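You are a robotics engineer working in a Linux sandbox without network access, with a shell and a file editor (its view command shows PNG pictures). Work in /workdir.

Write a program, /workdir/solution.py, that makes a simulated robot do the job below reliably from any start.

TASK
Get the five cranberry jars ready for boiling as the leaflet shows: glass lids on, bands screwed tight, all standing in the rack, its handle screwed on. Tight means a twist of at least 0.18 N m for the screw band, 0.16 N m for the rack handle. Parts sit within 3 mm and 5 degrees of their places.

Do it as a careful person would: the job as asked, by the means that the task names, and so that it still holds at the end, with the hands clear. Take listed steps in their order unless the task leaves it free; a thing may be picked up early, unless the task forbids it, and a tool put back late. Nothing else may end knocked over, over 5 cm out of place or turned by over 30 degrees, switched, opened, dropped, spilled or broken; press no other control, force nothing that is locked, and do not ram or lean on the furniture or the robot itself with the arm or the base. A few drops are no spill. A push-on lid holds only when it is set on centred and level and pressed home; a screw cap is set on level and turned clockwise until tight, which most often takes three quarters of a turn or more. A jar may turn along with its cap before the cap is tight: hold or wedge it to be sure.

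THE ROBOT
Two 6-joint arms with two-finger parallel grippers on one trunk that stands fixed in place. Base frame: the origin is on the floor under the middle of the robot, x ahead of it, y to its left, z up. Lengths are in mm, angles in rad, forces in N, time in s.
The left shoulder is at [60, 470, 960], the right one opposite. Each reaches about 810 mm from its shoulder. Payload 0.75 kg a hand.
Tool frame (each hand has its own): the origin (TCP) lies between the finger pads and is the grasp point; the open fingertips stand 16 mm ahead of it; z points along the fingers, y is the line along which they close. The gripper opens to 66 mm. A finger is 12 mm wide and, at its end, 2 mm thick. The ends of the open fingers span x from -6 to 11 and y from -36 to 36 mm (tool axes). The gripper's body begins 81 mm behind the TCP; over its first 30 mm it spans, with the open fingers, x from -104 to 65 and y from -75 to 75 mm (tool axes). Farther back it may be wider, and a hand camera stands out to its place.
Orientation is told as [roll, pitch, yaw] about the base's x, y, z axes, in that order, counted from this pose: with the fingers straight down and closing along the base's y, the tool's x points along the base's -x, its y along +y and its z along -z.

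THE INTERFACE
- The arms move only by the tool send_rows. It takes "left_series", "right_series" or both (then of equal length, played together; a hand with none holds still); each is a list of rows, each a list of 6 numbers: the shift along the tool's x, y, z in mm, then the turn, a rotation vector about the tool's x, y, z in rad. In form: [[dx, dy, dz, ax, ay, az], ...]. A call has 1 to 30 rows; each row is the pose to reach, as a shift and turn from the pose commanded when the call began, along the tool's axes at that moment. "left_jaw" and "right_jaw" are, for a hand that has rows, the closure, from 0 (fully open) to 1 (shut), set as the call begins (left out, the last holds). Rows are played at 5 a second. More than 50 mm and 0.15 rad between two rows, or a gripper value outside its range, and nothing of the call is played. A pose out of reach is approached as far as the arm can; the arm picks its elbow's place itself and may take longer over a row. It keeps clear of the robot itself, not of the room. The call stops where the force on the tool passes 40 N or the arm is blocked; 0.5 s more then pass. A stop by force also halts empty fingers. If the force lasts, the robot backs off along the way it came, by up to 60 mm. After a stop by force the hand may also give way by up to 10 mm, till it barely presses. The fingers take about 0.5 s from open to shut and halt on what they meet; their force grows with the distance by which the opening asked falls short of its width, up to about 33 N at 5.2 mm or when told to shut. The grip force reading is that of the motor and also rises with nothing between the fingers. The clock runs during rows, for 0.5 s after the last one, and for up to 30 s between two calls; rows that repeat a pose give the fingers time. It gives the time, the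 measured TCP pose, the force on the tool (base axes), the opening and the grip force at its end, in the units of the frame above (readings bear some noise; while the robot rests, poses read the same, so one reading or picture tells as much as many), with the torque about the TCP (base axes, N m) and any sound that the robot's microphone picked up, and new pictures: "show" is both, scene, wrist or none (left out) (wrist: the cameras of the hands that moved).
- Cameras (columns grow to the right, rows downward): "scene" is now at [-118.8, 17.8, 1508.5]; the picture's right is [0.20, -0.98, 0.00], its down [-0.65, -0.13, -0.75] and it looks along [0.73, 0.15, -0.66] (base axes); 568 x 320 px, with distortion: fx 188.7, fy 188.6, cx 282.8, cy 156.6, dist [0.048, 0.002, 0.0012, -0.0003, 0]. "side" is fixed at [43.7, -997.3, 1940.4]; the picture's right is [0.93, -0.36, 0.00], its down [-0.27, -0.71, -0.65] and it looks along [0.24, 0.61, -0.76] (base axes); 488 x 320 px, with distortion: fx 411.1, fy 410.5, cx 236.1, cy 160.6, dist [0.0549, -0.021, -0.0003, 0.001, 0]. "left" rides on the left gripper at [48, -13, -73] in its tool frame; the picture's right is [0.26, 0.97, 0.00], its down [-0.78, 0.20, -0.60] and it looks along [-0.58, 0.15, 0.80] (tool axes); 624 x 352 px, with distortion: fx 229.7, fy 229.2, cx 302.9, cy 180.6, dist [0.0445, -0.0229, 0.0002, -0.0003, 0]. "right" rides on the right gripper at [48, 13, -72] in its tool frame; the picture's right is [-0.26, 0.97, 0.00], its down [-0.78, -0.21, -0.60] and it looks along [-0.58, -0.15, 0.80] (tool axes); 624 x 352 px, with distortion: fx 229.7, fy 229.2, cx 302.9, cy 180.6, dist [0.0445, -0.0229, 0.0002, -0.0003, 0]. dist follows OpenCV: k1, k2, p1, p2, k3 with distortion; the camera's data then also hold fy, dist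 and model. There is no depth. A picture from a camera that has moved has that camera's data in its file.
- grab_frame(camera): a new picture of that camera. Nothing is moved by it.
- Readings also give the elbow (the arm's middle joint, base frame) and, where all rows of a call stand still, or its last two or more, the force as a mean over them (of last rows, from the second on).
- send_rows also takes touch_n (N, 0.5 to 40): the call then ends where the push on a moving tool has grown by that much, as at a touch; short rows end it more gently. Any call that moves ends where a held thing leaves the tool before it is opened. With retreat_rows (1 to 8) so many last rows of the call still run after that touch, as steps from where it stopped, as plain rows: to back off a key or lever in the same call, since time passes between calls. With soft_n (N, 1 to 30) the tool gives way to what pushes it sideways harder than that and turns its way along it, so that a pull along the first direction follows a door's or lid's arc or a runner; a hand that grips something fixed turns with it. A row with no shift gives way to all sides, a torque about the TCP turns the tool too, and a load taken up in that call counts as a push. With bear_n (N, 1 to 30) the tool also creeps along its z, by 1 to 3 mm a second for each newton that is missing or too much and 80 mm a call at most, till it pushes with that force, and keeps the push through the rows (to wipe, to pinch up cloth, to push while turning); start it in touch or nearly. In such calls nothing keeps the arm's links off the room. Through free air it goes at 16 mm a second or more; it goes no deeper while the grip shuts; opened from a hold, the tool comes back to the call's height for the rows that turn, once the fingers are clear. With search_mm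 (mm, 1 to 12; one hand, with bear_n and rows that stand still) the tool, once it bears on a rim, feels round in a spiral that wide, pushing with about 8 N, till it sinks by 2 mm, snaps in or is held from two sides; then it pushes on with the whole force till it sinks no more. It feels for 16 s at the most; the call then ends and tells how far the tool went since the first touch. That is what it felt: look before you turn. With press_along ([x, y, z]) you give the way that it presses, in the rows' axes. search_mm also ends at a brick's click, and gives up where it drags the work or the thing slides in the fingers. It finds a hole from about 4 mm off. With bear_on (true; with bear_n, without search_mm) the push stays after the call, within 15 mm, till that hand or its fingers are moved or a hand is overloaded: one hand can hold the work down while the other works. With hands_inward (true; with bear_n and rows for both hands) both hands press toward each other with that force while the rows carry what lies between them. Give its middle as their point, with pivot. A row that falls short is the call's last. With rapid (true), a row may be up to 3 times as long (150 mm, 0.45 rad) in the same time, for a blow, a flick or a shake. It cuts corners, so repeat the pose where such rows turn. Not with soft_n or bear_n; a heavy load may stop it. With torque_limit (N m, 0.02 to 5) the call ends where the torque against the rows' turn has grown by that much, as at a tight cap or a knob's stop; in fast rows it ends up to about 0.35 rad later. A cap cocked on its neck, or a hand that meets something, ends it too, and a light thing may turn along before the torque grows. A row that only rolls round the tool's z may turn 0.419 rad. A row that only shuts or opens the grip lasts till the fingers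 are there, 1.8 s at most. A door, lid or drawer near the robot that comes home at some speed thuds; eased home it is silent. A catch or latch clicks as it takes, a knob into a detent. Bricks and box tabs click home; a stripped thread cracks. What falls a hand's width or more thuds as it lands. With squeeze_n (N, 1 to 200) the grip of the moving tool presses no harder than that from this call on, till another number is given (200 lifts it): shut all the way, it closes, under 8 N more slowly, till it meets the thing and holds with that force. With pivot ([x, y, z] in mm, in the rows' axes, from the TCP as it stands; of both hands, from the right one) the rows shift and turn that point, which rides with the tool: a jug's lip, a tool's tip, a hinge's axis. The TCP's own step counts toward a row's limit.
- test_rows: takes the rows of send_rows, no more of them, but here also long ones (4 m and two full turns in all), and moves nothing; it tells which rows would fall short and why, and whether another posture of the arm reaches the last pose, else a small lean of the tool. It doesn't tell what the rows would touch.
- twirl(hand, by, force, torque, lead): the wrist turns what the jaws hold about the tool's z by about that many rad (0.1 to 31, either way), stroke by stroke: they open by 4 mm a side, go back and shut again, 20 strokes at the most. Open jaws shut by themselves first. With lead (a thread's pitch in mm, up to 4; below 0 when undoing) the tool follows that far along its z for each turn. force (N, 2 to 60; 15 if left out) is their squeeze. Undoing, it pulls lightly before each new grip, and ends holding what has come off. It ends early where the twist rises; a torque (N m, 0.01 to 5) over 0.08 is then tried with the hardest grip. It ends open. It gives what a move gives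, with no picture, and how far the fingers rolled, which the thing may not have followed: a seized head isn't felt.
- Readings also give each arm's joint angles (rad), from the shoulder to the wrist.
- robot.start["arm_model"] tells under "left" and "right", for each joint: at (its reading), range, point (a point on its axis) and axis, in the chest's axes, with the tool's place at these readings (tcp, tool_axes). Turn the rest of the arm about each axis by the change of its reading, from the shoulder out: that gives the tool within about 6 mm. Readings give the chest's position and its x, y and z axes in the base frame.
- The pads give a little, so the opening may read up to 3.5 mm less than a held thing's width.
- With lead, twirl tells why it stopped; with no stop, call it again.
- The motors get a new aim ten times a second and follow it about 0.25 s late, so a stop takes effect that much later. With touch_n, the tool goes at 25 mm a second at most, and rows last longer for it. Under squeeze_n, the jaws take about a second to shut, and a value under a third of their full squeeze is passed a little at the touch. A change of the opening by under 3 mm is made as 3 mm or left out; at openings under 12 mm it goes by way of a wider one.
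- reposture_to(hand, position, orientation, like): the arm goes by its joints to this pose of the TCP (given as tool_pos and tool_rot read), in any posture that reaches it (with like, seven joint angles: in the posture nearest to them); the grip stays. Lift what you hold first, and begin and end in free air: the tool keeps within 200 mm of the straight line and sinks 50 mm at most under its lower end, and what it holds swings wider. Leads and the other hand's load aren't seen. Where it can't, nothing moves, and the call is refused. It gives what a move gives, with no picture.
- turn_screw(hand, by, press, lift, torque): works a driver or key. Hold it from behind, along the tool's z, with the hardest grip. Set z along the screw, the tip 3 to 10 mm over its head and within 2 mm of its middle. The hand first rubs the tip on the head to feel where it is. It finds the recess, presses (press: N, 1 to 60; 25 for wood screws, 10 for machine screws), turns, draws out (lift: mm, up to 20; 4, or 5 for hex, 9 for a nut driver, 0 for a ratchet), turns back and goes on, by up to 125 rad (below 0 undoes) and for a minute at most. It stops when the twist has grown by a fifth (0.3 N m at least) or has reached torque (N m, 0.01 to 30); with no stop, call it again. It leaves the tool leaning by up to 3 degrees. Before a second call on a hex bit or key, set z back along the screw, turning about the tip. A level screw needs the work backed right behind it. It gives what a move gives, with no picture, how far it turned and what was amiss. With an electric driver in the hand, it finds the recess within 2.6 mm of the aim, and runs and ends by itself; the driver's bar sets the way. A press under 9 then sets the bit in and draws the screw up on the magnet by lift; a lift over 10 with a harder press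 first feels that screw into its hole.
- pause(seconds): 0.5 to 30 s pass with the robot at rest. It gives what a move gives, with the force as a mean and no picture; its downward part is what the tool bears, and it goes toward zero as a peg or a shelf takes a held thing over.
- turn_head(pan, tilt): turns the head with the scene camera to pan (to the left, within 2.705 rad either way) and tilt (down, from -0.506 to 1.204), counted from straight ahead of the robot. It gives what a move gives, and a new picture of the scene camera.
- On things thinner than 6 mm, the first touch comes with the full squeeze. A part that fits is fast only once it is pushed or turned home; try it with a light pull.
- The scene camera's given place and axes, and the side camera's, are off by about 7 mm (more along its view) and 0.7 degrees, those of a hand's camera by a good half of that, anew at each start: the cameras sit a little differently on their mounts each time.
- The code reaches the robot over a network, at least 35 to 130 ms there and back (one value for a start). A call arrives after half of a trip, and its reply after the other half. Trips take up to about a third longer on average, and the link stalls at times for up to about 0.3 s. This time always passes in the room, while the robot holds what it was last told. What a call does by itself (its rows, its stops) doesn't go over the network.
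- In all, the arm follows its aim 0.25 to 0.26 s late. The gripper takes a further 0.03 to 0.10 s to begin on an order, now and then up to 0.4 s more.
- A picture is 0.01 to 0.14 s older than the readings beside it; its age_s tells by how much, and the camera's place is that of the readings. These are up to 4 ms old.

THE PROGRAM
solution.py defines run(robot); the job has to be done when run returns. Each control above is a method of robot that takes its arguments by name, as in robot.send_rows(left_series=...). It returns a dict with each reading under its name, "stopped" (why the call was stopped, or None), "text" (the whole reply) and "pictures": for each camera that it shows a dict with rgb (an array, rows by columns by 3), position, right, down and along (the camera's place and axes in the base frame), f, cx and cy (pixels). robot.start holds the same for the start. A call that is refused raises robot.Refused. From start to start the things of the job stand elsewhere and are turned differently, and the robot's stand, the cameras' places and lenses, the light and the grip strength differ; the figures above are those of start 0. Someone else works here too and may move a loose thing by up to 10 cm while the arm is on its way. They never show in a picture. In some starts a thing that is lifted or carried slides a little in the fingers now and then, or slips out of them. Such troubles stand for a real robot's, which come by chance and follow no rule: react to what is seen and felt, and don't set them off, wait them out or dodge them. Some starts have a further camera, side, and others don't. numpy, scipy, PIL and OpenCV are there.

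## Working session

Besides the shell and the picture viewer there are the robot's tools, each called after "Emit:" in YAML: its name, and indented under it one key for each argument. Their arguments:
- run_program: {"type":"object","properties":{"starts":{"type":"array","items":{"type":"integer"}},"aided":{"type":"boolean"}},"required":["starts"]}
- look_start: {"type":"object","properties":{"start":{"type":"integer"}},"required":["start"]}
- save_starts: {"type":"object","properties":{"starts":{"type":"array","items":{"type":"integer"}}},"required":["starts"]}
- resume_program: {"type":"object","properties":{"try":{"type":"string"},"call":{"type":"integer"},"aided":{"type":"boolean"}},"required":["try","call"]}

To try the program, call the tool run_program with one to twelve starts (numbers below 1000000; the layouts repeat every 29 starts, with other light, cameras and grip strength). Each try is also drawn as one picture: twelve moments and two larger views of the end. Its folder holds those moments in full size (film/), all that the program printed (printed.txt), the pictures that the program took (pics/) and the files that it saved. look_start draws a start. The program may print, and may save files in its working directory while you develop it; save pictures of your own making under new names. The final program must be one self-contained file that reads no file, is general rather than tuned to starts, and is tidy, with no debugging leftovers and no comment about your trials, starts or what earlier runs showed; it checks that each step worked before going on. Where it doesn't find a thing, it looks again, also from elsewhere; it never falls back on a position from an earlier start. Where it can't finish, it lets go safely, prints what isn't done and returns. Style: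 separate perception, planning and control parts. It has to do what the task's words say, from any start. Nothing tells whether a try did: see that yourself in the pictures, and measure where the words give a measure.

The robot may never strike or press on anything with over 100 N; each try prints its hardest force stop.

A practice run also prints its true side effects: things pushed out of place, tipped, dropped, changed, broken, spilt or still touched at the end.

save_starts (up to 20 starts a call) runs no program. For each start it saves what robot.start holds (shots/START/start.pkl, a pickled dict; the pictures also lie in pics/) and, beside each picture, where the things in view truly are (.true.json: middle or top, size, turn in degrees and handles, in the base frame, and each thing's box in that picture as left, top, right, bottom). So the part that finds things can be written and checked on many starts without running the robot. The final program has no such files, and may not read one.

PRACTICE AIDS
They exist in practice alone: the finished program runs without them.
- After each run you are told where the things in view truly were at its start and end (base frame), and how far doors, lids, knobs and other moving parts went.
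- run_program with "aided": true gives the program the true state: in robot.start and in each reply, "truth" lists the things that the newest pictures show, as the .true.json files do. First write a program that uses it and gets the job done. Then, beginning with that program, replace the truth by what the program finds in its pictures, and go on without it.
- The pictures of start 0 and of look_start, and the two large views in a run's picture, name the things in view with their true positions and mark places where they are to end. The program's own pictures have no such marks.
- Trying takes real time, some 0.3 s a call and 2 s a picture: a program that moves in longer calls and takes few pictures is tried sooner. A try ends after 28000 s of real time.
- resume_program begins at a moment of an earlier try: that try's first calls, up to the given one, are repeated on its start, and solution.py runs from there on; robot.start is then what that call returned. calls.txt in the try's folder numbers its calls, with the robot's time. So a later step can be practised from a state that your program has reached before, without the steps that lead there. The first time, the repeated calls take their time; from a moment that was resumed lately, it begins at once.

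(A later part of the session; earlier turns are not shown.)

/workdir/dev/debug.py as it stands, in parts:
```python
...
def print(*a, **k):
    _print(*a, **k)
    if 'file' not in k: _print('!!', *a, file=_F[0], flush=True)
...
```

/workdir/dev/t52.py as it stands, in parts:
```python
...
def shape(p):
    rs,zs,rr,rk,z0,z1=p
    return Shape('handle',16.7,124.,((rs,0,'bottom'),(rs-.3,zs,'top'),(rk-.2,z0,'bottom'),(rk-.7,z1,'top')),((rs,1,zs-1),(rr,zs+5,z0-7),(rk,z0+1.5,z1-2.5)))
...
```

```bash
cd /workdir && cat src/c_see.py; cat dev/debug.py; cat dev/tr.sh; cat dev/lp.py
```

```text
# ======================================================================================
# Perception: pictures, edges and the fitting of outlines
# ======================================================================================

class Camera:
    """A pinhole camera with lens distortion. The columns of `axes` are right, down and along."""

    def __init__(self, lens, position, axes):
        self.matrix, self.distortion = self.lens = lens
        self.position, self.axes = position, axes

    def project(self, points):
        local = (points - self.position) @ self.axes
        x, y = np.moveaxis(local[..., :2] / np.maximum(local[..., 2:], 1e-3), -1, 0)
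        k1, k2, p1, p2, k3 = self.distortion
        r2 = np.minimum(x * x + y * y, 3.2)
        radial = 1 + r2 * (k1 + r2 * (k2 + r2 * k3))
        bent = np.stack([x * radial + 2 * p1 * x * y + p2 * (r2 + 2 * x * x),
                         y * radial + 2 * p2 * x * y + p1 * (r2 + 2 * y * y)], -1)
        return bent * np.diag(self.matrix)[:2] + self.matrix[:2, 2]

    def rays(self, pixels):
        flat = cv2.undistortPoints(np.reshape(pixels, (-1, 1, 2)).astype(float), *self.lens)
        return np.c_[flat.reshape(-1, 2), np.ones(len(flat))] @ self.axes.T

    def hit(self, rays, height):
        """Where rays meet a level plane."""
        return self.position + rays * ((height - self.position[2]) / np.minimum(rays[..., 2:], -1e-3))


class Calibration:
    """What is known of one arm: its camera's place on the hand and the errors of its joints."""

    def __init__(self, side, start):
        picture = start["pictures"][side]
        position, axes = read_pose(start, side)
        u, _, vt = np.linalg.svd(np.array([picture["right"], picture["down"], picture["along"]]).T)
        matrix = np.array([[picture["f"], 0, picture["cx"]],
                           [0, picture.get("fy", picture["f"]), picture["cy"]], [0, 0, 1.0]])
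        lens = matrix, np.array(picture.get("dist", np.zeros(5)), float)
        self.side = side
        self.mount = Camera(lens, axes.T @ (picture["position"] - position), axes.T @ u @ vt)
        self.offsets = np.zeros(6)

    def camera(self, joints):
        position, axes = forward(self.side, joints + self.offsets)
        return Camera(self.mount.lens, position + axes @ self.mount.position, axes @ self.mount.axes)


def sample(image, pixels):
    """Interpolated values of an image at any array of pixels."""
    flat = np.asarray(pixels, np.float32).reshape(-1, 2)
    padded = np.concatenate([flat, np.zeros((1024 - len(flat) % 1024, 2), np.float32)])
    values = cv2.remap(image, padded.reshape(-1, 1024, 2), None, cv2.INTER_LINEAR)
    return values.reshape(len(padded), -1)[:len(flat)].reshape(*pixels.shape[:-1], values[0, 0].size)


def finger_lines(opening):
    """The straight edges of both fingers that a hand camera sees: tip, inner and outer edge."""
    half = opening / 2
    lines = np.array([[[7.2, half, 15.2], [0.5, half, 15.2]],
                      [[-1.9, half, 12.7], [-23.5, half + 5.7, -50.0]],
                      [[9.12, half + 1.32, 13.2], [17.1, half + 17.0, -25.0]]])
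    return lines, lines * [1, -1, 1]


class View:
    """A hand camera's picture with its colour gradients and the arm's state when it was taken."""

    def __init__(self, calibration, reply, held=None):
        side = calibration.side
        self.calibration, self.held = calibration, held
        self.joints, self.opening = read_joints(reply, side), reply[side + "_grip_width"]
        self.colour = cv2.GaussianBlur(reply["pictures"][side]["rgb"].astype(np.float32), (0, 0), 0.8)
        noise = 2 * np.sqrt(cv2.GaussianBlur(self.colour.mean(2), (0, 0), 6) + 4)[..., None]
        self.gx = cv2.Sobel(self.colour, -1, 1, 0, scale=1 / 8) / noise
        self.gy = cv2.Sobel(self.colour, -1, 0, 1, scale=1 / 8) / noise
        xx, yy, xy = ((a * b).sum(2) for a, b in ((self.gx,) * 2, (self.gy,) * 2, (self.gx, self.gy)))
        self.strength = np.sqrt(xx + yy)
        self.grain = {0: np.dstack([xx - yy, 2 * xy]) / (xx + yy + 0.35 ** 2)[..., None]}
        self.free = self.unmasked()

    @property
    def camera(self):
        return self.calibration.camera(self.joints)

    @property
    def tool(self):
        return forward(self.calibration.side, self.joints + self.calibration.offsets)

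    def unmasked(self):
        """The pixels that the fingers leave free."""
        free = np.zeros(self.strength.shape, np.uint8)
        free[3:-3, 3:-3] = 1
        for _, inner, outer in finger_lines(self.opening):
            (a, b), (c, d) = (self.calibration.mount.project(line) for line in (inner, outer))
            b, d = a + 4 * (b - a), c + 6 * (d - c)
            finger = [np.array([c, a, b, [d[0], b[1]], d]).astype(np.int32)]
            cv2.fillPoly(free, finger, 0)
            cv2.polylines(free, finger, True, 0, 7)
        return free

    def near(self, points):
        """Which points are close enough to be made out well."""
        return np.linalg.norm(points - self.camera.position, axis=-1) < 440

    def in_picture(self, points, camera):
        """Which points are in the picture and not behind the fingers."""
        ahead = unit(points - camera.position) @ camera.axes[:, 2] > 0.5
        return ahead & (sample(self.free, camera.project(points))[:, 0] > 0)

    def shows(self, points, blocks=()):
        """Which points are in the picture, and hidden neither by the hand and its load nor by `blocks`."""
        camera = self.camera
        seen = self.in_picture(points, camera)
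        for thing in list(blocks) + ([] if self.held is None else [self.held.from_frame(*self.tool)]):
            seen[seen] = ~hidden_by(thing, points[seen], camera.position)
        return seen

    def agreement(self, pixels, normals, blur=0):
        """From -1 to 1: how far the picture has an edge with that normal at each pixel."""
        if blur not in self.grain:
            self.grain[blur] = cv2.GaussianBlur(self.grain[0], (0, 0), blur)
        grain, (nx, ny) = sample(self.grain[blur], pixels), np.moveaxis(normals, -1, 0)
        return grain[..., 0] * (nx * nx - ny * ny) + grain[..., 1] * 2 * nx * ny

    def nearest_edges(self, pixels, normals, reach):
        """For each pixel the way along its normal to the best edge nearby, and that edge's weight."""
        steps = np.arange(-reach - 0.5, reach + 0.6, 0.5)
        probes = pixels[:, None] + steps[:, None] * normals[:, None]
        gx, gy = sample(self.gx, probes), sample(self.gy, probes)
        nx, ny = normals.T[:, :, None, None]
        across = np.linalg.norm(gx * nx + gy * ny, axis=-1)
        along = np.linalg.norm(gx * ny - gy * nx, axis=-1)[:, 1:-1]
        before, here, after = across[:, :-2], across[:, 1:-1], across[:, 2:]
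        peaks = (here >= before) & (here > after) & (here > 1.5 * along)
        weights = peaks * here ** 2 / (here ** 2 + 0.3 ** 2)
        ways = steps[1:-1] + peaks * 0.25 * (before - after) / np.minimum(before - 2 * here + after, -1e-6)
        best = np.arange(len(pixels)), np.argmax(weights * np.sqrt(here) * np.exp(-(ways / reach) ** 2), 1)
        return ways[best], weights[best]

    def edge_rays(self):
        """Rays through the edge pixels, rays one pixel farther along each edge, and weights."""
        angle = 0.5 * np.arctan2(self.grain[0][..., 1], self.grain[0][..., 0])
        slopes = [(500 * np.minimum(self.strength, 30) * part(angle)).astype(np.int16) for part in (np.cos, np.sin)]
        rows, columns = np.nonzero(cv2.Canny(*slopes, 80, 120, L2gradient=True) * self.free)
        pixels, angle = np.c_[columns, rows].astype(float), angle[rows, columns]
        onward = pixels + np.c_[-np.sin(angle), np.cos(angle)]
        weights = np.linalg.norm(self.grain[0][rows, columns], axis=1)
        return self.camera.rays(pixels), self.camera.rays(onward), weights


def hidden_by(thing, points, eye):
    """Which points an upright thing hides from the eye."""
    sight = eye - points
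    low, high = (np.clip((thing.foot[2] + z - points[:, 2]) / sight[:, 2], 0, 1) for z in (0, thing.shape.height))
    closest = ((thing.foot - points) * sight) @ FLAT / (sight ** 2 @ FLAT + 1e-9)
    passing = (points + np.clip(closest, low, high)[:, None] * sight - thing.foot) * FLAT
    return (np.linalg.norm(passing, axis=1) < thing.shape.radius + 1.5) & (high > low)


def unhidden(piece, blocks, eye):
    points, directions = piece
    seen = ~np.any([hidden_by(thing, points, eye) for thing in blocks] + [np.zeros(len(points), bool)], axis=0)
    return points[seen], directions[seen]


def line_points(a, b, spacing):
    count = int(np.linalg.norm(b - a) / spacing) + 2
    return np.linspace(a, b, count), np.tile(unit(b - a), (count, 1))


def outline(thing, eye, spacing=3.5):
    """Points on the edges that a thing shows to the eye, and the edges' directions there."""
    offset = eye - thing.foot
    aside = offset - thing.axis * (offset @ thing.axis)
    front, distance = unit(aside), np.linalg.norm(aside) + 1e-9
    flank = np.cross(thing.axis, front)
    pieces = []
    for radius, height, part in thing.shape.rings:
        if part in ("top", "bottom"):
            part = "all" if (offset @ thing.axis > height) == (part == "top") else "facing"
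        angle = np.linspace(-np.pi, np.pi, int(2 * np.pi * radius / spacing), endpoint=False)[:, None]
        low, high = {"all": (-1, 1), "near": (0, 1), "far": (-1, 0), "facing": (radius / distance, 1)}[part]
        angle = angle[(np.cos(angle[:, 0]) >= low) & (np.cos(angle[:, 0]) <= high)]
        pieces.append((thing.at(height) + radius * (np.cos(angle) * front + np.sin(angle) * flank),
                       np.cos(angle) * flank - np.sin(angle) * front))
    for radius, low, high in thing.shape.walls:
        if distance > 1.3 * radius:
            slant = distance / np.linalg.norm(eye - thing.at(low))
            for angle in np.arccos(radius / distance) * np.array([-1, 1]):
                out = radius * (np.cos(angle) * front + np.sin(angle) * flank)
                pieces.append(line_points(thing.at(low) + out, thing.at(high) + out, spacing / slant))
    if thing.shape is RACK:
        pieces = [unhidden(piece, thing.jars(), eye) for piece in pieces]
        pieces += [unhidden(outline(thing.part(well), eye, spacing), thing.jars(but=well), eye) for well in range(5)]
    return tuple(np.vstack(part) for part in zip(*pieces))


class Sighting:
    """The edge points that one view should show, and how they move there with a rigid motion."""

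    def __init__(self, view, camera, points, directions, share=1.0):
        self.view, self.camera, self.points, self.share = view, camera, points, share
        tangents = unit(camera.project(points + 0.2 * directions) - camera.project(points))
        self.normals = np.c_[tangents[:, 1], -tangents[:, 0]]

    def pixels(self, motion, centre):
        return self.camera.project((self.points - centre) @ turn(motion[3:]).T + centre + motion[:3])

    def linearised(self, motion, centre, modes):
        pixels = self.pixels(motion, centre)
        return pixels, np.stack([self.pixels(motion + 0.01 * mode, centre) - pixels for mode in modes], -1) / 0.01


def search(sightings, centre, modes, blurs, tries):
    """The best weights of the modes for laying the outline on the edges, by random search."""
    random = np.random.default_rng(0)
    models = [sighting.linearised(np.zeros(6), centre, modes) for sighting in sightings]
    trials = random.normal(size=(tries, len(modes)))
    trials[0] = 0
    for blur in np.repeat(blurs, 2):
        scores = sum(sighting.view.agreement(pixels + np.moveaxis(slopes @ trials.T, -1, 0), sighting.normals, blur).sum(1)
                     for sighting, (pixels, slopes) in zip(sightings, models))
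        best = trials[np.argsort(-scores * np.exp(-0.01 * (trials ** 2).sum(1)))[:tries // 20]]
        a, b, c = best[random.integers(len(best), size=(3, tries))]
        trials = a + 0.6 * (b - c) * random.random((tries, 1)) + 0.03 * blur * random.normal(size=a.shape)
        trials[:len(best)] = best
    return trials[0]


def align(sightings, centre, modes, blurs=(), tries=300):
    """The motion (shift, and turn about the centre) that lays outlines on the pictures' edges.

    Each row of `modes` is one standard deviation of that motion. Also gives the share of the
    outline that then lies on an edge.
    """
    weights = search(sightings, centre, modes, blurs, tries) if len(blurs) else np.zeros(len(modes))
    for reach in (3, 2, 1.5):
        rows = []
        for sighting in sightings:
            pixels, slopes = sighting.linearised(weights @ modes, centre, modes)
            rows.append((np.einsum("pc,pck->pk", sighting.normals, slopes),
                         *sighting.view.nearest_edges(pixels, sighting.normals, reach)))
        slopes, ways, trust = (np.concatenate(part) for part in zip(*rows))
        step = np.zeros(len(modes))
        for scale in (reach, reach / 2, 0.8):
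            pull = slopes.T * trust / (1 + ((ways - slopes @ step) / scale) ** 2) ** 2 / 1.5 ** 2
            step = np.linalg.solve(pull @ slopes + np.eye(len(modes)), pull @ ways - weights)
        weights = weights + step
    return weights @ modes, float(np.mean(trust * (np.abs(ways - slopes @ step) < 0.8)))


def spread(shift, tilt=0.0, yaw=0.0):
    """Modes of motion along and about the frame's axes."""
    sizes = np.r_[shift, tilt, tilt, yaw]
    return np.diag(sizes)[sizes > 0]


def sightings_of(views, thing, blocks=(), in_hand=False):
    """What each view should show of a thing. With `in_hand` it is given in the tool frame."""
    sightings = []
    for view in views:
        camera = view.calibration.mount if in_hand else view.camera
        points, directions = outline(thing, camera.position)
        seen = view.in_picture(points, camera) if in_hand else view.shows(points, blocks)
        if seen.sum() > 5:
            sightings.append(Sighting(view, camera, points[seen], directions[seen], seen.mean()))
    return sightings


def track(views, thing, modes, blurs=(3, 1.5), blocks=(), in_hand=False, least=0.3):
    """The thing as the views show it, starting from where it is expected.

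    None if no view shows the share `least` of its outline.
    """
    for stage in (blurs, ()) if len(blurs) else ((),):
        sightings = sightings_of(views, thing, blocks, in_hand)
        if all(sighting.share < least for sighting in sightings):
            return None
        centre = thing.at(thing.shape.height)
        motion, match = align(sightings, centre, modes, stage)
        axis = turn(motion[3:]) @ thing.axis
        foot = centre + motion[:3] - thing.shape.height * axis
        thing = replace(thing, foot=foot, axis=axis, yaw=thing.yaw + motion[5], match=match)
        modes = modes * 0.7
    return thing


def calibrate_mount(calibration, views):
    """Find the camera's true place on the hand from the fingers' edges."""
    mount, sightings = calibration.mount, []
    for view in views:
        pieces = [line_points(*line, 1.2) for finger in finger_lines(view.opening) for line in finger]
        sightings.append(Sighting(view, mount, *(np.vstack(part) for part in zip(*pieces))))
    modes = spread([4.0, 4.0, 4.0], 0.004, 0.004)
    motion, match = align(sightings, mount.position, modes, (8, 5, 3, 2, 1), tries=2000)
    back = turn(motion[3:]).T
    calibration.mount = Camera(mount.lens, mount.position - back @ motion[:3], back @ mount.axes)
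    return match




# ---------------------------------------------------------------- practice logging only
import pickle as _pk, sys as _sys, time as _tm, traceback as _tb
np.set_printoptions(suppress=True, precision=1, linewidth=250)
_LOG, _F, _T0 = [], [None], _tm.time()
def _note(*a): print(*a, file=_F[0], flush=True)
def _fmt(t):
    if not isinstance(t, Thing): return str(t)
    return '%s %s ax(%.3f %.3f) m%.2f' % (t.shape.name, t.foot.round(1), t.axis[0], t.axis[1], t.match) + (' yaw%.1f' % np.degrees(t.yaw) if t.shape is RACK else '')
def _stack():
    f, n = _sys._getframe(2), []
    while f is not None and f.f_code.co_name != 'run':
        if f.f_code.co_name not in ('send', 'follow', 'attempt', 'work', '<lambda>', 'nudge', 'view_after', 'wrapped', '<listcomp>', 'logged'): n.append(f.f_code.co_name)
        f = f.f_back
    return '.'.join(n[::-1])
class _Spy:
    def __init__(s, r): s.r, s.start, s.Refused = r, r.start, r.Refused; _LOG.append(('start', {}, r.start))
    def send_rows(s, **kw):
        tag = _stack()
        try: rep = s.r.send_rows(**kw)
        except s.Refused as e: _note('REFUSED', tag, e); raise
        _LOG.append((tag, kw, rep)); return rep
def _wrap(owner, name, show):
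    fn = getattr(owner, name) if owner is not None else globals()[name]
    def wrapped(*a, **k):
        r = fn(*a, **k); show(r, *a, **k); return r
    setattr(owner, name, wrapped) if owner is not None else globals().__setitem__(name, wrapped)
_send = Arm.send
def logged(s, commands, opening=None, **o):
    n = len(_LOG)
    try: return _send(s, commands, opening, **o)
    finally:
        if len(_LOG) > n:
            p, R = s.pose; st = s.state; h = s.side
            _note('%d %s t%.0f(%.0f) %s n%d' % (len(_LOG) - 1, h[0], st['clock'], _tm.time() - _T0, _LOG[-1][0], len(commands)), 'tip', p + R @ FINGERTIP, 'z(%.3f %.3f) q6 %.2f' % (R[0, 2], R[1, 2], s.readings[5]),
                  'F', np.array(st[h + '_wrist_force']).round(), 'Tz', st[h + '_wrist_torque'][2], 'w', s.width, 'PIC' if o.get('show') else '', 'STOP ' + st['stopped'] if st['stopped'] else '')
Arm.send = logged
def _truth(t, view=None):
    tr = _LOG[-1][2].get('truth')
    if not tr or t is None or t.shape is HANDLE: return ''
    c = [x for x in tr if x['name'].endswith(t.shape.name)]
    if not c: return ''
    x = min(c, key=lambda x: gap(x['centre'], t.foot)); return '| true %s tilt %s' % (x['centre'], x['tilt'])
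_wrap(World, 'survey', lambda r, w, v: _note('  SURVEY', [(s, (c.offsets * 1000).round()) for s, c in {x.calibration.side: x.calibration for x in v}.items()], *['\n    ' + _fmt(t) for t in w.loose + [w.rack, w.handle]]))
_wrap(World, 'measure', lambda r, w, v, t: _note('    measure', _fmt(r), _truth(r)))
_wrap(World, 'follow_rack', lambda r, w, *a: _note('    rack', r, _fmt(w.rack), _truth(w.rack)))
_wrap(World, 'measure_part', lambda r, w, v, well, stage, *a: _note('    part', well, _fmt(r), 'rel', None if r is None else r.foot - w.rack.part(well, stage).foot, _truth(r)))
_wrap(World, 'seek_handle', lambda r, *a: _note('    handle', _fmt(r)))
_wrap(None, 'measure_held', lambda r, v, h: _note('    held', _fmt(h), '->', _fmt(r), _truth(r.from_frame(*v[-1].tool)), 'est', r.from_frame(*v[-1].tool).at(r.shape.height / 2)))
_wrap(None, 'calibrate_mount', lambda r, c, v: _note('    mount', c.side, c.mount.position, round(r, 2)))
_wrap(Arm, 'lower', lambda r, s, l, t, *a, **k: _note('    lower off', s.point(l) - t))
_wrap(Arm, 'stroke', lambda r, *a: _note('    stroke', r))
_wrap(Arm, 'wrench', lambda r, *a: _note('    wrench', r))
_STATES, _attempt = {}, Job.attempt
def _plain(t): return None if t is None else (t.shape.name, t.foot.tolist(), t.axis.tolist(), float(t.yaw), t.stages)
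def attempt(job, step, *a):
    w = job.world; _note('STEP', len(_LOG) - 1, step.__name__, *[getattr(x, 'side', x) for x in a])
    _STATES[len(_LOG) - 1] = dict(loose=[_plain(t) for t in w.loose], rack=_plain(w.rack), handle=_plain(w.handle), arms={h: dict(lens=[x.tolist() for x in m.calibration.mount.lens],
        p=m.calibration.mount.position.tolist(), R=m.calibration.mount.axes.tolist(), o=m.calibration.offsets.tolist(), lag=m.lag.tolist()) for h, m in job.arms.items()})
    return _attempt(job, step, *a)
Job.attempt = attempt
_run, _print = run, print
def print(*a, **k):
    _print(*a, **k)
    if 'file' not in k: _print('!!', *a, file=_F[0], flush=True)
def run(robot):
    _F[0] = open(type(robot).__dict__.get('trace', 'trace.txt'), 'w')
    try: _run(_Spy(robot))
    except Exception: _note(_tb.format_exc()); raise
    finally:
        if 'trace' not in type(robot).__dict__: _pk.dump(_LOG, open('log.pkl', 'wb')); _pk.dump(_STATES, open('states.pkl', 'wb'))
#!/bin/bash
# dev/tr.sh RUN from to : compact trace
awk -v a=$2 -v b=$3 '{ if ($1 ~ /^[0-9]+$/) n=$1; if (n>=a && n<=b) print }' /workdir/runs/$1/trace.txt | sed -E 's/ t[0-9]+\([0-9]+\) / /; s/bring_part\.//; s/ +/ /g; s/\[ /[/g; s/ \]/]/g; s/\. / /g; s/\.\]/]/g; s/0\.([0-9]{2,3})/.\1/g; s/ q6 [-0-9.]+//; s/ n[0-9]+ tip//' | cut -c1-190
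"""lp.py run out [idx...] : montage of logged pictures"""
import sys,pickle,cv2,numpy as np,argparse
a=argparse.ArgumentParser(); a.add_argument('run'); a.add_argument('idx',nargs='*'); a.add_argument('-c',type=int,default=3); a.add_argument('-s',type=float,default=.75); a.add_argument('-o',default='view/a.png'); a.add_argument('--crop',type=int,nargs=4); a.add_argument('-l',action='store_true'); a=a.parse_args()
L=pickle.load(open(f'runs/{a.run}/log.pkl','rb')); P=[(i,e[0],c,p) for i,e in enumerate(L) for c,p in (e[-1].get('pictures') or {}).items()]
if a.l or not a.idx: print(' '.join(f'{i}{c[0]}:{t}' for i,t,c,p in P)); sys.exit()
ims=[]
for i,t,c,p in P:
    if str(i)+c[0] in a.idx or (str(i) in a.idx and c in('left','right')):
        im=p['rgb'][...,::-1]
        if c in('left','right'): im=im[::-1,::-1]
        im=cv2.resize(im,(624,352))
        if a.crop: im=im[a.crop[1]:a.crop[3],a.crop[0]:a.crop[2]]
        im=cv2.resize(im,None,fx=a.s,fy=a.s,interpolation=cv2.INTER_AREA if a.s<1 else cv2.INTER_CUBIC); cv2.putText(im,f'{i}{c[0]} {t}',(5,18),0,.55,(0,255,255),1); ims.append(im)
while len(ims)%a.c: ims.append(ims[0]*0)
cv2.imwrite(a.o,np.vstack([np.hstack(ims[i:i+a.c]) for i in range(0,len(ims),a.c)]))
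```

```bash
cd /workdir && python3 dev/strokes.py 021_start87 021_start91 021_start92 021_start93 021_start94 021_start95 021_start96 | cut -c1-220 | head -70; ls runs/021_start87
```

```text
217 l tighten_b z815.5 w53.5 P15@15.4 R2.7@13.8,10,0.11 P17@13.6 R2.6@11.8,17,0.07
      regrip z817.7 w54.1 P12@16.5 R2.7@13.8,13,0.17 R2.6@10.7,8,0.24
      regrip z818.2 w54.1 P16@16.2 W0.03,-0.13! P17@15.0 W0.04,0.23 W0.00,0.30 W0.03,0.35 end@14.5 => [-2.1 -0.8  0.6]
252 l tighten_b z816.3 w53.8 P11@14.1 P16@13.9 R2.7@10.0,8,0.14 P15@9.9 R2.6@7.0,13,0.09
      regrip z817.0 w53.8 P14@16.0 R2.7@13.7,12,0.11 R1.4@12.5,-0,-0.05!
      regrip z815.8 w54.5 P9@15.3 P17@14.9 W0.03,-0.10! P16@13.2 W0.02,0.30 W0.01,0.30 W0.01,0.32 W0.01,0.25 W0.01,0.30 W0.01,0.30 W0.02,0.31 W0.00,0.27 end@12.6
      regrip z820.5 w54.8 P12@18.7 R0.5@17.6,-0,-0.06! P13@17.4 P15@17.3 W0.02,-0.06! P16@16.3 P17@15.5 W0.03,0.21 W0.02,0.27 W0.02,0.28 W0.00,0.24 W0.02,0.32 W0.00,0.34 end@13.2 => [-2.   1.4  0.2]
312 l tighten_b z814.5 w55.1 P16@13.9 R2.7@12.2,11,0.06 P14@12.0 R2.6@9.4,12,0.04
      regrip z819.2 w53.8 P14@19.0 R2.7@17.1,10,0.26 P18@16.8 W0.04,-0.03! P20@16.7 W0.02,0.35 end@16.6 => [-1.7 -0.6  0.9]
341 r tighten_b z817.5 w55.1 P14@17.4 R2.8@15.2,11,0.08 P16@15.1 R2.6@13.0,12,0.08
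      regrip z817.6 w54.8 P14@17.6 R2.7@13.6,9,0.25 P16@13.5 P19@13.3 W0.04,-0.11! P17@13.1 W0.02,0.32 W0.01,0.28 W0.01,0.37 end@13.0 => [-1.9 -2.4 -1.3]
370 r tighten_b z816.2 w54.5 P12@14.7 R2.7@12.2,9,0.06 P15@12.1 R2.6@9.9,12,0.11
      regrip z817.2 w54.8 P15@17.0 R2.7@13.7,13,0.17 R2.6@10.9,8,0.26
      regrip z819.0 w54.5 P16@16.8 P16@14.6 W0.10,-0.14! P17@10.7 W0.03,0.25 W0.01,0.37 end@10.5 => [-3.  -0.7 -0.2]
428 r set_handl z863.6 w32.3 P6@63.6 R2.8@62.4,6,0.07 R2.6@61.2,4,0.08 pull -15@61.2
441 r tighten_h z860.6 w32.3 P8@60.6 R2.7@59.8,4,0.09 R2.6@58.8,7,0.10
      regrip z862.7 w32.3 R2.7@62.4,1,0.04 P9@62.4 R2.6@61.2,7,0.12
      regrip z861.6 w32.3 P6@61.5 R2.7@60.8,1,-0.37! P7@60.8 W0.04,-0.35! P10@60.8 W0.03,0.36 end@60.8

192 l tighten_b z815.7 w53.6 P14@15.5 R2.7@13.8,10,0.06 P16@13.6 R2.5@11.6,13,0.06
      regrip z818.0 w54.8 P17@17.0 R2.7@13.0,11,0.15 P16@12.8 R0.5@9.7,-0,-0.10!
      regrip z820.4 w53.6 P13@19.3 P17@16.9 W0.03,-0.13! P14@15.3 P19@15.2 W0.02,0.37 end@14.9 => [-3.8  0.2  0.8]
229 l tighten_b z816.8 w55.1 P14@16.4 R2.7@14.8,10,0.11 P14@14.4 R2.6@10.7,13,0.08
      regrip z817.6 w55.1 P12@17.1 R2.7@14.6,2,0.00! P14@14.3 P18@13.4 W0.02,-0.11! P14@9.9 P8@95.2 W0.03,0.19 W0.02,0.21 W0.01,0.25 W0.03,0.09 W0.03,0.13 W0.03,0.24 W0.01,0.28 W0.01,0.25 end@95.7
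      regrip z819.8 w55.1 P13@19.0 R0.6@15.8,0,-0.11! P12@15.7 P18@15.6 W0.03,-0.07! P15@13.6 P15@9.9 W0.02,0.40 end@8.4 => [-1.5 -1.2  0.6]
280 l tighten_b z816.1 w55.1 P14@15.6 R2.7@13.8,9,0.06 P14@12.3 R2.5@9.5,12,0.05
      regrip z817.1 w54.4 P13@15.1 R2.7@13.0,3,-0.01! P13@12.9 P19@12.7 W0.04,-0.11! P16@12.6 W0.02,0.26 W0.01,0.25 W0.02,0.32 W0.00,0.29 W0.02,0.32 W0.00,0.30 W0.01,0.32 W0.01,0.28 end@12.8
      regrip z816.3 w55.1 P8@16.2 P13@15.9 R0.6@11.0,1,-0.14!
      regrip z821.8 w55.1 P15@16.3 W0.07,-0.09! P17@12.6 W0.02,0.37 end@12.6 => [-2.6  1.8  0.6]
334 r tighten_b z817.1 w55.1 P14@17.0 R2.7@15.3,10,0.06 P14@15.1 R2.6@12.1,13,0.11
      regrip z818.8 w54.8 P11@17.1 P15@16.3 R2.7@11.5,1,-0.11!
      regrip z818.6 w53.6 P18@18.5 W0.02,-0.11! P18@18.3 W0.02,0.33 end@18.4 => [0.5 0.4 1.9]
365 r tighten_b z817.3 w54.8 P12@16.6 R2.7@12.9,13,0.08 R2.6@11.3,9,0.11
      regrip z817.8 w54.8 P14@16.9 R2.8@13.2,12,0.10 R2.6@11.2,8,0.33
      regrip z815.2 w54.4 P16@14.3 W0.10,-0.18! P17@11.6 W0.03,0.29 W0.01,0.29 W0.01,0.33 end@10.9 => [0.4 1.8 2.3]
409 l set_handl z863.8 w32.6 P11@63.8 P3@63.7 R2.7@62.9,3,0.08 P9@62.9 R2.5@61.9,4,0.05 pull -12@62.1
424 l tighten_h z863.5 w32.6 P12@63.5 P3@63.6 R2.7@63.0,2,0.03 P7@63.0 R2.5@62.1,11,0.07
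      regrip z862.7 w32.6 P8@62.7 R2.7@62.3,4,0.08 R2.6@61.6,4,0.05
      regrip z862.1 w32.2 P7@62.0 R2.7@61.7,1,-0.05! P8@61.7 W0.04,-0.29! P5@61.7 P9@61.6 W0.04,0.27 W0.02,0.30 W0.00,0.30 W0.01,0.30 W0.01,0.29 W0.01,0.32 W0.01,0.33 end@61.5

248 l tighten_b z817.5 w54.0 P12@16.6 R2.7@14.6,12,0.08 R2.6@12.8,11,0.06
      regrip z816.9 w54.8 P14@15.8 R2.7@13.0,12,0.25 P15@13.0 P17@12.9 W0.04,-0.13! P15@11.5 P18@11.4 W0.03,0.27 W0.01,0.27 W0.02,0.33 end@10.8 => [-2.7  4.6 -0.4]
277 l tighten_b z814.2 w55.0 P15@13.9 R2.7@12.5,10,0.07 P14@12.2 R2.6@10.2,14,0.08
      regrip z816.5 w55.4 P16@16.3 R2.7@14.0,0,-0.13! P13@13.7 P16@13.5 W0.03,-0.07! P18@11.8 W0.03,0.26 W0.02,0.08 W0.03,0.11 W0.03,0.08 W0.04,0.14 W0.02,0.17 W0.02,0.24 W0.01,0.19 end@7.4
      regrip z820.4 w54.8 P15@20.1 R2.7@17.3,2,-0.16! P13@17.1 P17@14.8 W0.05,-0.09! P17@13.8 W0.03,0.42 end@14.1 => [-2.3  5.6 -2.5]
327 l tighten_b z817.0 w55.2 P14@16.5 R2.7@14.8,13,0.10 R2.6@12.7,13,0.10
      regrip z814.3 w54.6 P12@13.9 R2.7@11.8,9,0.24
      regrip z815.2 w54.4 P19@13.4 W0.20,-0.08! P17@10.7 W0.02,0.39 end@12.1 => [-1.4  3.  -1.2]
356 r tighten_b z816.1 w55.2 P14@15.3 R2.7@14.6,10,0.11 P16@14.0 R2.5@11.2,13,0.15
      regrip z817.2 w54.6 P14@15.9 R2.7@14.1,2,-0.02! P11@13.4 P18@12.6 W0.09,-0.09! P15@11.4 P18@10.3 W0.02,0.40 end@10.5 => [ 2.3 -1.4  0.1]
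384 r tighten_b z817.0 w55.2 P15@16.8 R2.7@15.2,12,0.10 R2.5@13.0,11,0.13
      regrip z817.1 w55.2 P11@15.9 P16@15.5 R2.7@13.5,12,0.20 P18@13.2 W0.06,-0.13! P15@13.2 P18@13.0 W0.02,0.36 end@12.5 => [ 1.5 -0.1  0.7]
430 r set_handl z864.5 w32.4 R0.0@64.5,5,0.08 R2.6@63.8,4,0.11 pull -11@64.0
442 r tighten_h z861.7 w32.4 P6@61.6 R2.8@60.8,6,0.10 R2.5@59.9,5,0.11
      regrip z861.8 w32.4 P7@61.8 R2.7@61.5,3,0.10 P8@61.4 R2.6@60.7,8,0.08
      regrip z861.7 w32.4 P5@61.6 R2.7@61.2,0,-0.12! P6@61.2 W0.04,-0.30! P8@61.1 W0.03,0.36 end@61.3

234 l tighten_b z816.1 w54.1 P16@15.8 R2.7@13.9,9,0.07 P15@13.8 R2.5@12.1,16,0.07
      regrip z817.3 w54.7 P13@17.3 R2.7@14.7,10,0.14 P14@14.7 R0.6@12.5,-0,-0.05!
      regrip z816.2 w55.4 P13@15.8 P17@15.6 W0.19,-0.12! P18@8.9 W0.03,0.38 end@8.5 => [-1.3  0.6 -0.8]
267 l tighten_b z816.1 w55.0 P13@15.7 R2.7@13.9,9,0.09 P16@13.7 R2.5@7.1,11,0.02
      regrip z817.6 w54.2 P12@17.5 R2.7@15.4,14,0.04 R1.5@13.0,0,-0.08! P13@12.9 P17@12.8 W0.02,-0.05! P19@12.9 W0.02,0.44 end@12.9 => None
296 l tighten_b z814.4 w53.4 P13@14.3 R0.6@13.6,-0,-0.10! P12@13.7 P18@13.6 W0.03,-0.17! P19@13.4 W0.03,0.13 W0.02,0.43 end@13.4 => [ 0.2  2.4 -0.2]
312 l tighten_b z818.0 w53.9 P14@17.9 R2.8@15.7,12,0.06 R2.5@13.7,13,0.09
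      regrip z814.8 w54.6 P12@14.7 R2.7@11.9,14,0.14 R2.6@9.6,8,0.23
      regrip z817.2 w54.2 P18@16.2 W0.10,-0.19! P15@10.1 P20@9.6 W0.02,0.28 W0.01,0.38 end@8.0 => [-1.5  2.2 -0.3]
347 r tighten_b z816.0 w55.2 P10@16.0 P15@15.9 R2.7@14.3,11,0.08 P13@14.1 R2.5@12.0,13,0.07
      regrip z817.7 w54.6 P14@16.9 R2.7@14.2,0,-0.07! P12@13.9 P19@13.7 W0.03,-0.09! P16@13.5 W0.02,0.42 end@13.7 => [-1.6 -0.9 -2.3]
375 r tighten_b z817.2 w53.6 P11@17.1 P17@16.8 R2.7@15.3,13,0.08 R2.6@13.6,10,0.08
calls.txt
film
film.png
log.pkl
pics
printed.txt
solution.py
states.pkl
trace.txt
```

```bash
cd /workdir && grep -n "STEP\|^!!" runs/021_start87/trace.txt | tail -12; sh dev/tr.sh 021_start87 398 430; python3 dev/lp.py 021_start87 -l | tr ' ' '\n' | tail -14 | tr '\n' ' '
```

```text
301:STEP 169 bring_part 3
319:STEP 179 bring_part 3
342:STEP 191 bring_part 3
361:STEP 202 bring_part 3
379:STEP 212 tighten_band 1
424:STEP 248 tighten_band 2
495:STEP 308 tighten_band 0
529:STEP 334 tighten_band 3
568:STEP 365 tighten_band 4
613:STEP 401 set_handle
656:STEP 435 tighten_handle right
701:!! Done: five closed jars stand in the rack, and its handle is on.
398 r tighten_band.screw_tight.wrench.roll [346.3 -53.9 810.5] z(.004 -.005) F [1 2 15] Tz .37 w 53.5 
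399 r tighten_band.screw_tight.wrench.relax [345.9 -53.6 810.5] z(.003 -.004) F [2 1 -5] Tz .04 w 53.5 
 wrench True
400 r tighten_band.let_go.grip [347.4 -53.8 811.7] z(.010 -.004) F [2 2 -1] Tz .05 w 65.3 
401 r tighten_band.let_go [347.9 -51.4 867.3] z(.018 .011) F [-0 -0 -3] Tz -.06 w 65.3 PIC 
 part 4 band [342.5 -55.9 805.6] ax(.016 -.005) m.67 rel [-3 -0.7 -0.2] 
STEP 401 set_handle
402 r set_handle.fetch_handle.locate_handle.take_arm.park [321.3 -232.3 929] z(.005 .003) F [2 2 -1] Tz .05 w 65.3 
403 r set_handle.fetch_handle.locate_handle.take_arm.park [285.7 -439.5 1001.4] z(-.011 .003) F [1 0 -3] Tz .07 w 65.3 
404 l set_handle.fetch_handle.locate_handle.look [611.6 506.7 890.2] z(.007 -.000) F [-9 -2 -0] Tz .06 w 65.7 PIC 
405 l set_handle.fetch_handle.locate_handle.look [612.8 487.1 883.8] z(.001 -.005) F [1 0 2] Tz -.03 w 65.7 PIC 
 handle handle [640.7 547.3 768.3] ax(-.298 -.955) m.40
406 l set_handle.fetch_handle.look [621.7 495.4 831.3] z(.002 -.001) F [-3 -1 1] Tz .03 w 65.7 
407 l set_handle.fetch_handle.look [626.7 499.3 810] z(.005 .000) F [0 0 1] Tz .05 w 65.7 PIC 
408 l set_handle.fetch_handle.pick_up.take.move [624.9 499 765.1] z(-.002 -.001) F [-4 -1 0] Tz .04 w 31.7 
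409 l set_handle.fetch_handle.pick_up.take.lower [622.7 499.9 757.5] z(-.014 .004) F [-7 -0 2] Tz .01 w 31.7 
 lower off [-2.9 -0 -2.8]
410 l set_handle.fetch_handle.pick_up.take.lower [625.5 500.3 757.7] z(-.003 .004) F [-3 -1 0] Tz .01 w 31.7 
 lower off [-0 0.4 -2.6]
411 l set_handle.fetch_handle.pick_up.take.grip [626.3 499.9 757.4] z(.002 .002) F [2 0 0] Tz .05 w 5.0 
412 l set_handle.fetch_handle.shift.move [626.6 500.6 846.8] z(-.001 .003) F [1 0 -4] Tz .02 w 5.0 
413 l set_handle.fetch_handle.hand_over [330.2 10.4 904.7] z(.002 -.695) F [-3 5 -1] Tz -.09 w 4.6 
414 r set_handle.fetch_handle.hand_over [327.1 -111.7 1029] z(.008 .709) F [-3 -3 -0] Tz .04 w 65.3 
415 r set_handle.fetch_handle.hand_over [328.8 -55.4 980.6] z(.008 .710) F [-4 -4 0] Tz .01 w 65.3 PIC 
416 r set_handle.fetch_handle.hand_over.move [330.1 -27.9 951.1] z(.013 .740) F [-3 -3 1] Tz .01 w 65.3 
417 r set_handle.fetch_handle.hand_over.grip [330.2 -27.8 950.4] z(.011 .740) F [-2 -4 0] Tz .01 w 32.3 
418 l set_handle.fetch_handle.hand_over.grip [331.8 8.3 905.8] z(.002 -.700) F [-2 3 -0] Tz -.01 w 39.6 
419 l set_handle.fetch_handle.hand_over.shift.move [329.4 57.1 955.3] z(.001 -.702) F [4 -4 -1] Tz 0.0 w 39.6 
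420 l set_handle.fetch_handle.hand_over.park [287 439.9 1004.2] z(-.009 -.002) F [4 -0 2] Tz -.07 w 39.6 
421 r set_handle.insert.aim_at_stud.look [311.1 -102.7 948.4] z(-.005 .268) F [-2 -4 0] Tz -.03 w 32.3 
422 r set_handle.insert.aim_at_stud.look [299.7 -137.3 950.5] z(-.005 -.001) F [-1 -2 -0] Tz -.05 w 32.3 PIC 
423 r set_handle.insert.aim_at_stud.look [317.1 12.1 951.4] z(-.001 .001) F [-4 -8 -3] Tz 0.0 w 32.3 PIC 
 held handle [2.5 0 120.1] ax(-.005 -.000) m.42 -> handle [5.5 -0.1 122.2] ax(-.031 -.000) m.50 est [316.8 12.1 906.4]
 rack True rack [316.6 9.9 744.1] ax(-.008 .006) m.63 yaw4.5 
424 r set_handle.insert [316 12.1 882.1] z(-.023 -.020) F [-0 1 0] Tz -.03 w 32.3 
425 r set_handle.insert.lower [317.8 11.7 871.6] z(-.020 -.033) F [-2 -5 6] Tz -.05 w 32.3 
 lower off [0.2 -0.4 5.2]
426 r set_handle.insert.hoist [317.3 10 880.5] z(-.018 -.032) F [2 5 -1] Tz -.02 w 32.3 
427 r set_handle.insert.lower [318 12.2 866] z(-.023 -.035) F [-3 -4 0] Tz 0.0 w 32.3 
 lower off [-0 -0 -0.4]
428 r set_handle.stroke.press [317.7 12.2 863.6] z(-.025 -.037) F [-2 -4 6] Tz -.02 w 32.3 
429 r set_handle.stroke.roll [315.1 8.1 862.4] z(-.021 -.030) F [3 6 6] Tz .07 w 32.3 
430 r set_handle.stroke.roll [315.2 12.8 861.2] z(-.025 -.039) F [-1 -0 4] Tz .08 w 32.7 
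334l:tighten_band.let_go 338r:tighten_band.look 365r:tighten_band.let_go 367r:tighten_band.look 401r:tighten_band.let_go 404l:set_handle.fetch_handle.locate_handle.look 405l:set_handle.fetch_handle.locate_handle.look 407l:set_handle.fetch_handle.look 415r:set_handle.fetch_handle.hand_over 422r:set_handle.insert.aim_at_stud.look 423r:set_handle.insert.aim_at_stud.look 435r:set_handle.let_go 438r:tighten_handle.look 469r:tighten_handle.let_go 
```

```bash
cd /workdir && python3 dev/lp.py 021_start87 404 405 407 415 -c 2 -s 1.2; ls runs/021_start87/film
```

```text
00_0s.png
01_44s.png
02_68s.png
03_111s.png
04_162s.png
05_229s.png
06_284s.png
07_393s.png
08_544s.png
09_711s.png
10_794s.png
11_888s.png
```

View /workdir/view/a.png

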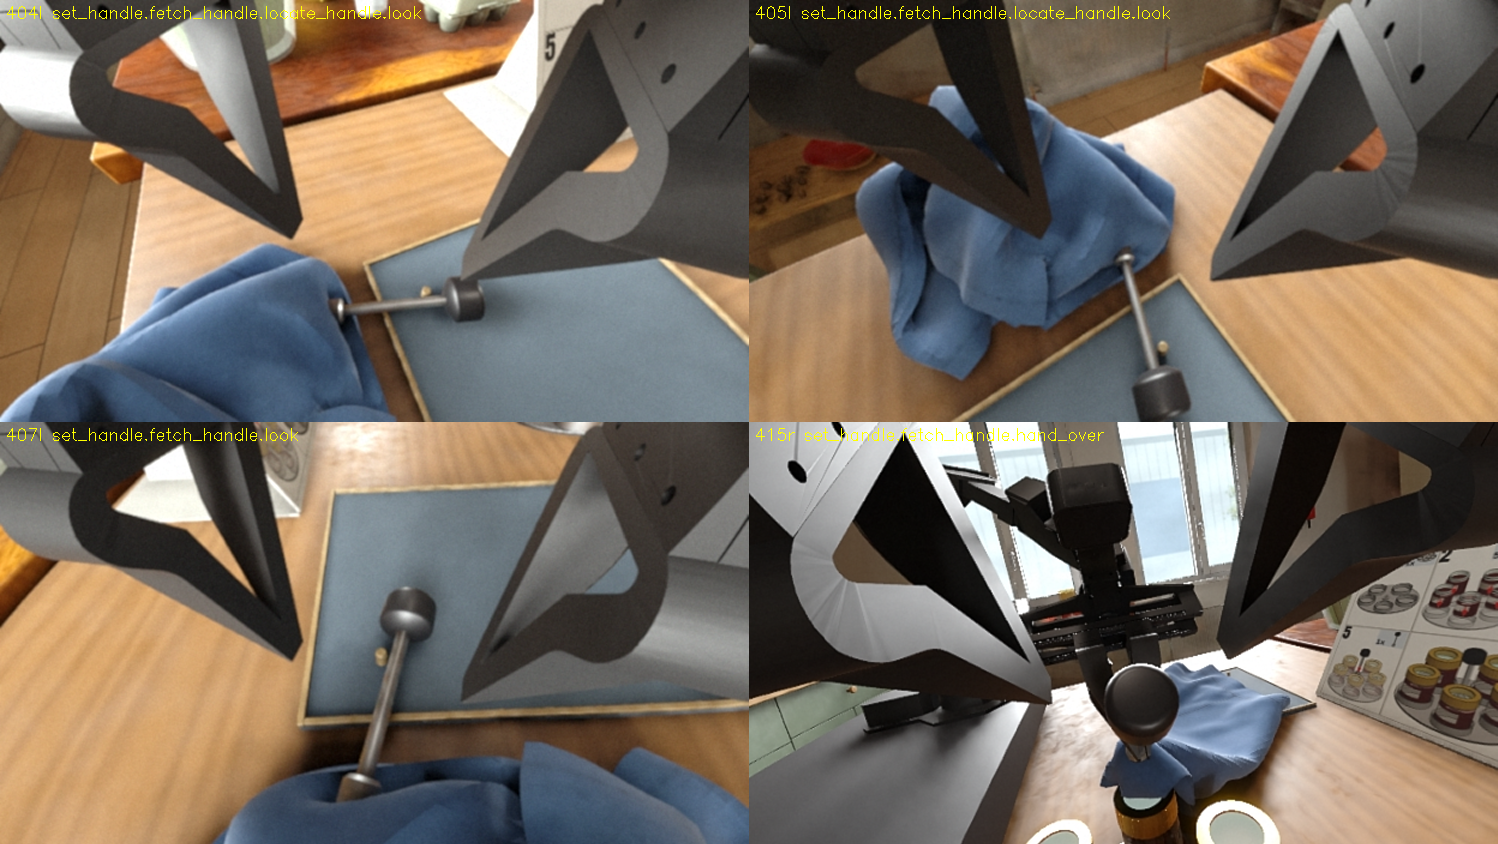

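```bash
cd /workdir && python3 dev/lp.py 021_start87 415 -c 1 -s 4 --crop 220 130 480 352 -o view/b.png; python3 dev/lp.py 021_start87 404 405 407 -c 3 -s 2.4 --crop 200 150 440 352 -o view/c.png; python3 - <<'E'
import cv2,numpy as np
a=[cv2.imread(f'/workdir/runs/021_start87/film/{n}.png') for n in('09_711s','10_794s')]
print(a[0].shape)
b=cv2.imread('/workdir/view/b.png'); c=cv2.imread('/workdir/view/c.png')
b=cv2.resize(b,None,fx=.6,fy=.6); f=cv2.resize(a[1],(int(a[1].shape[1]*b.shape[0]/a[1].shape[0]),b.shape[0]))
top=np.hstack([b,f]); w=max(top.shape[1],c.shape[1])
pad=lambda x: np.pad(x,((0,0),(0,w-x.shape[1]),(0,0)))
cv2.imwrite('/workdir/view/a.png',np.vstack([pad(top),pad(c)]))
E
```

```text
(400, 640, 3)
```

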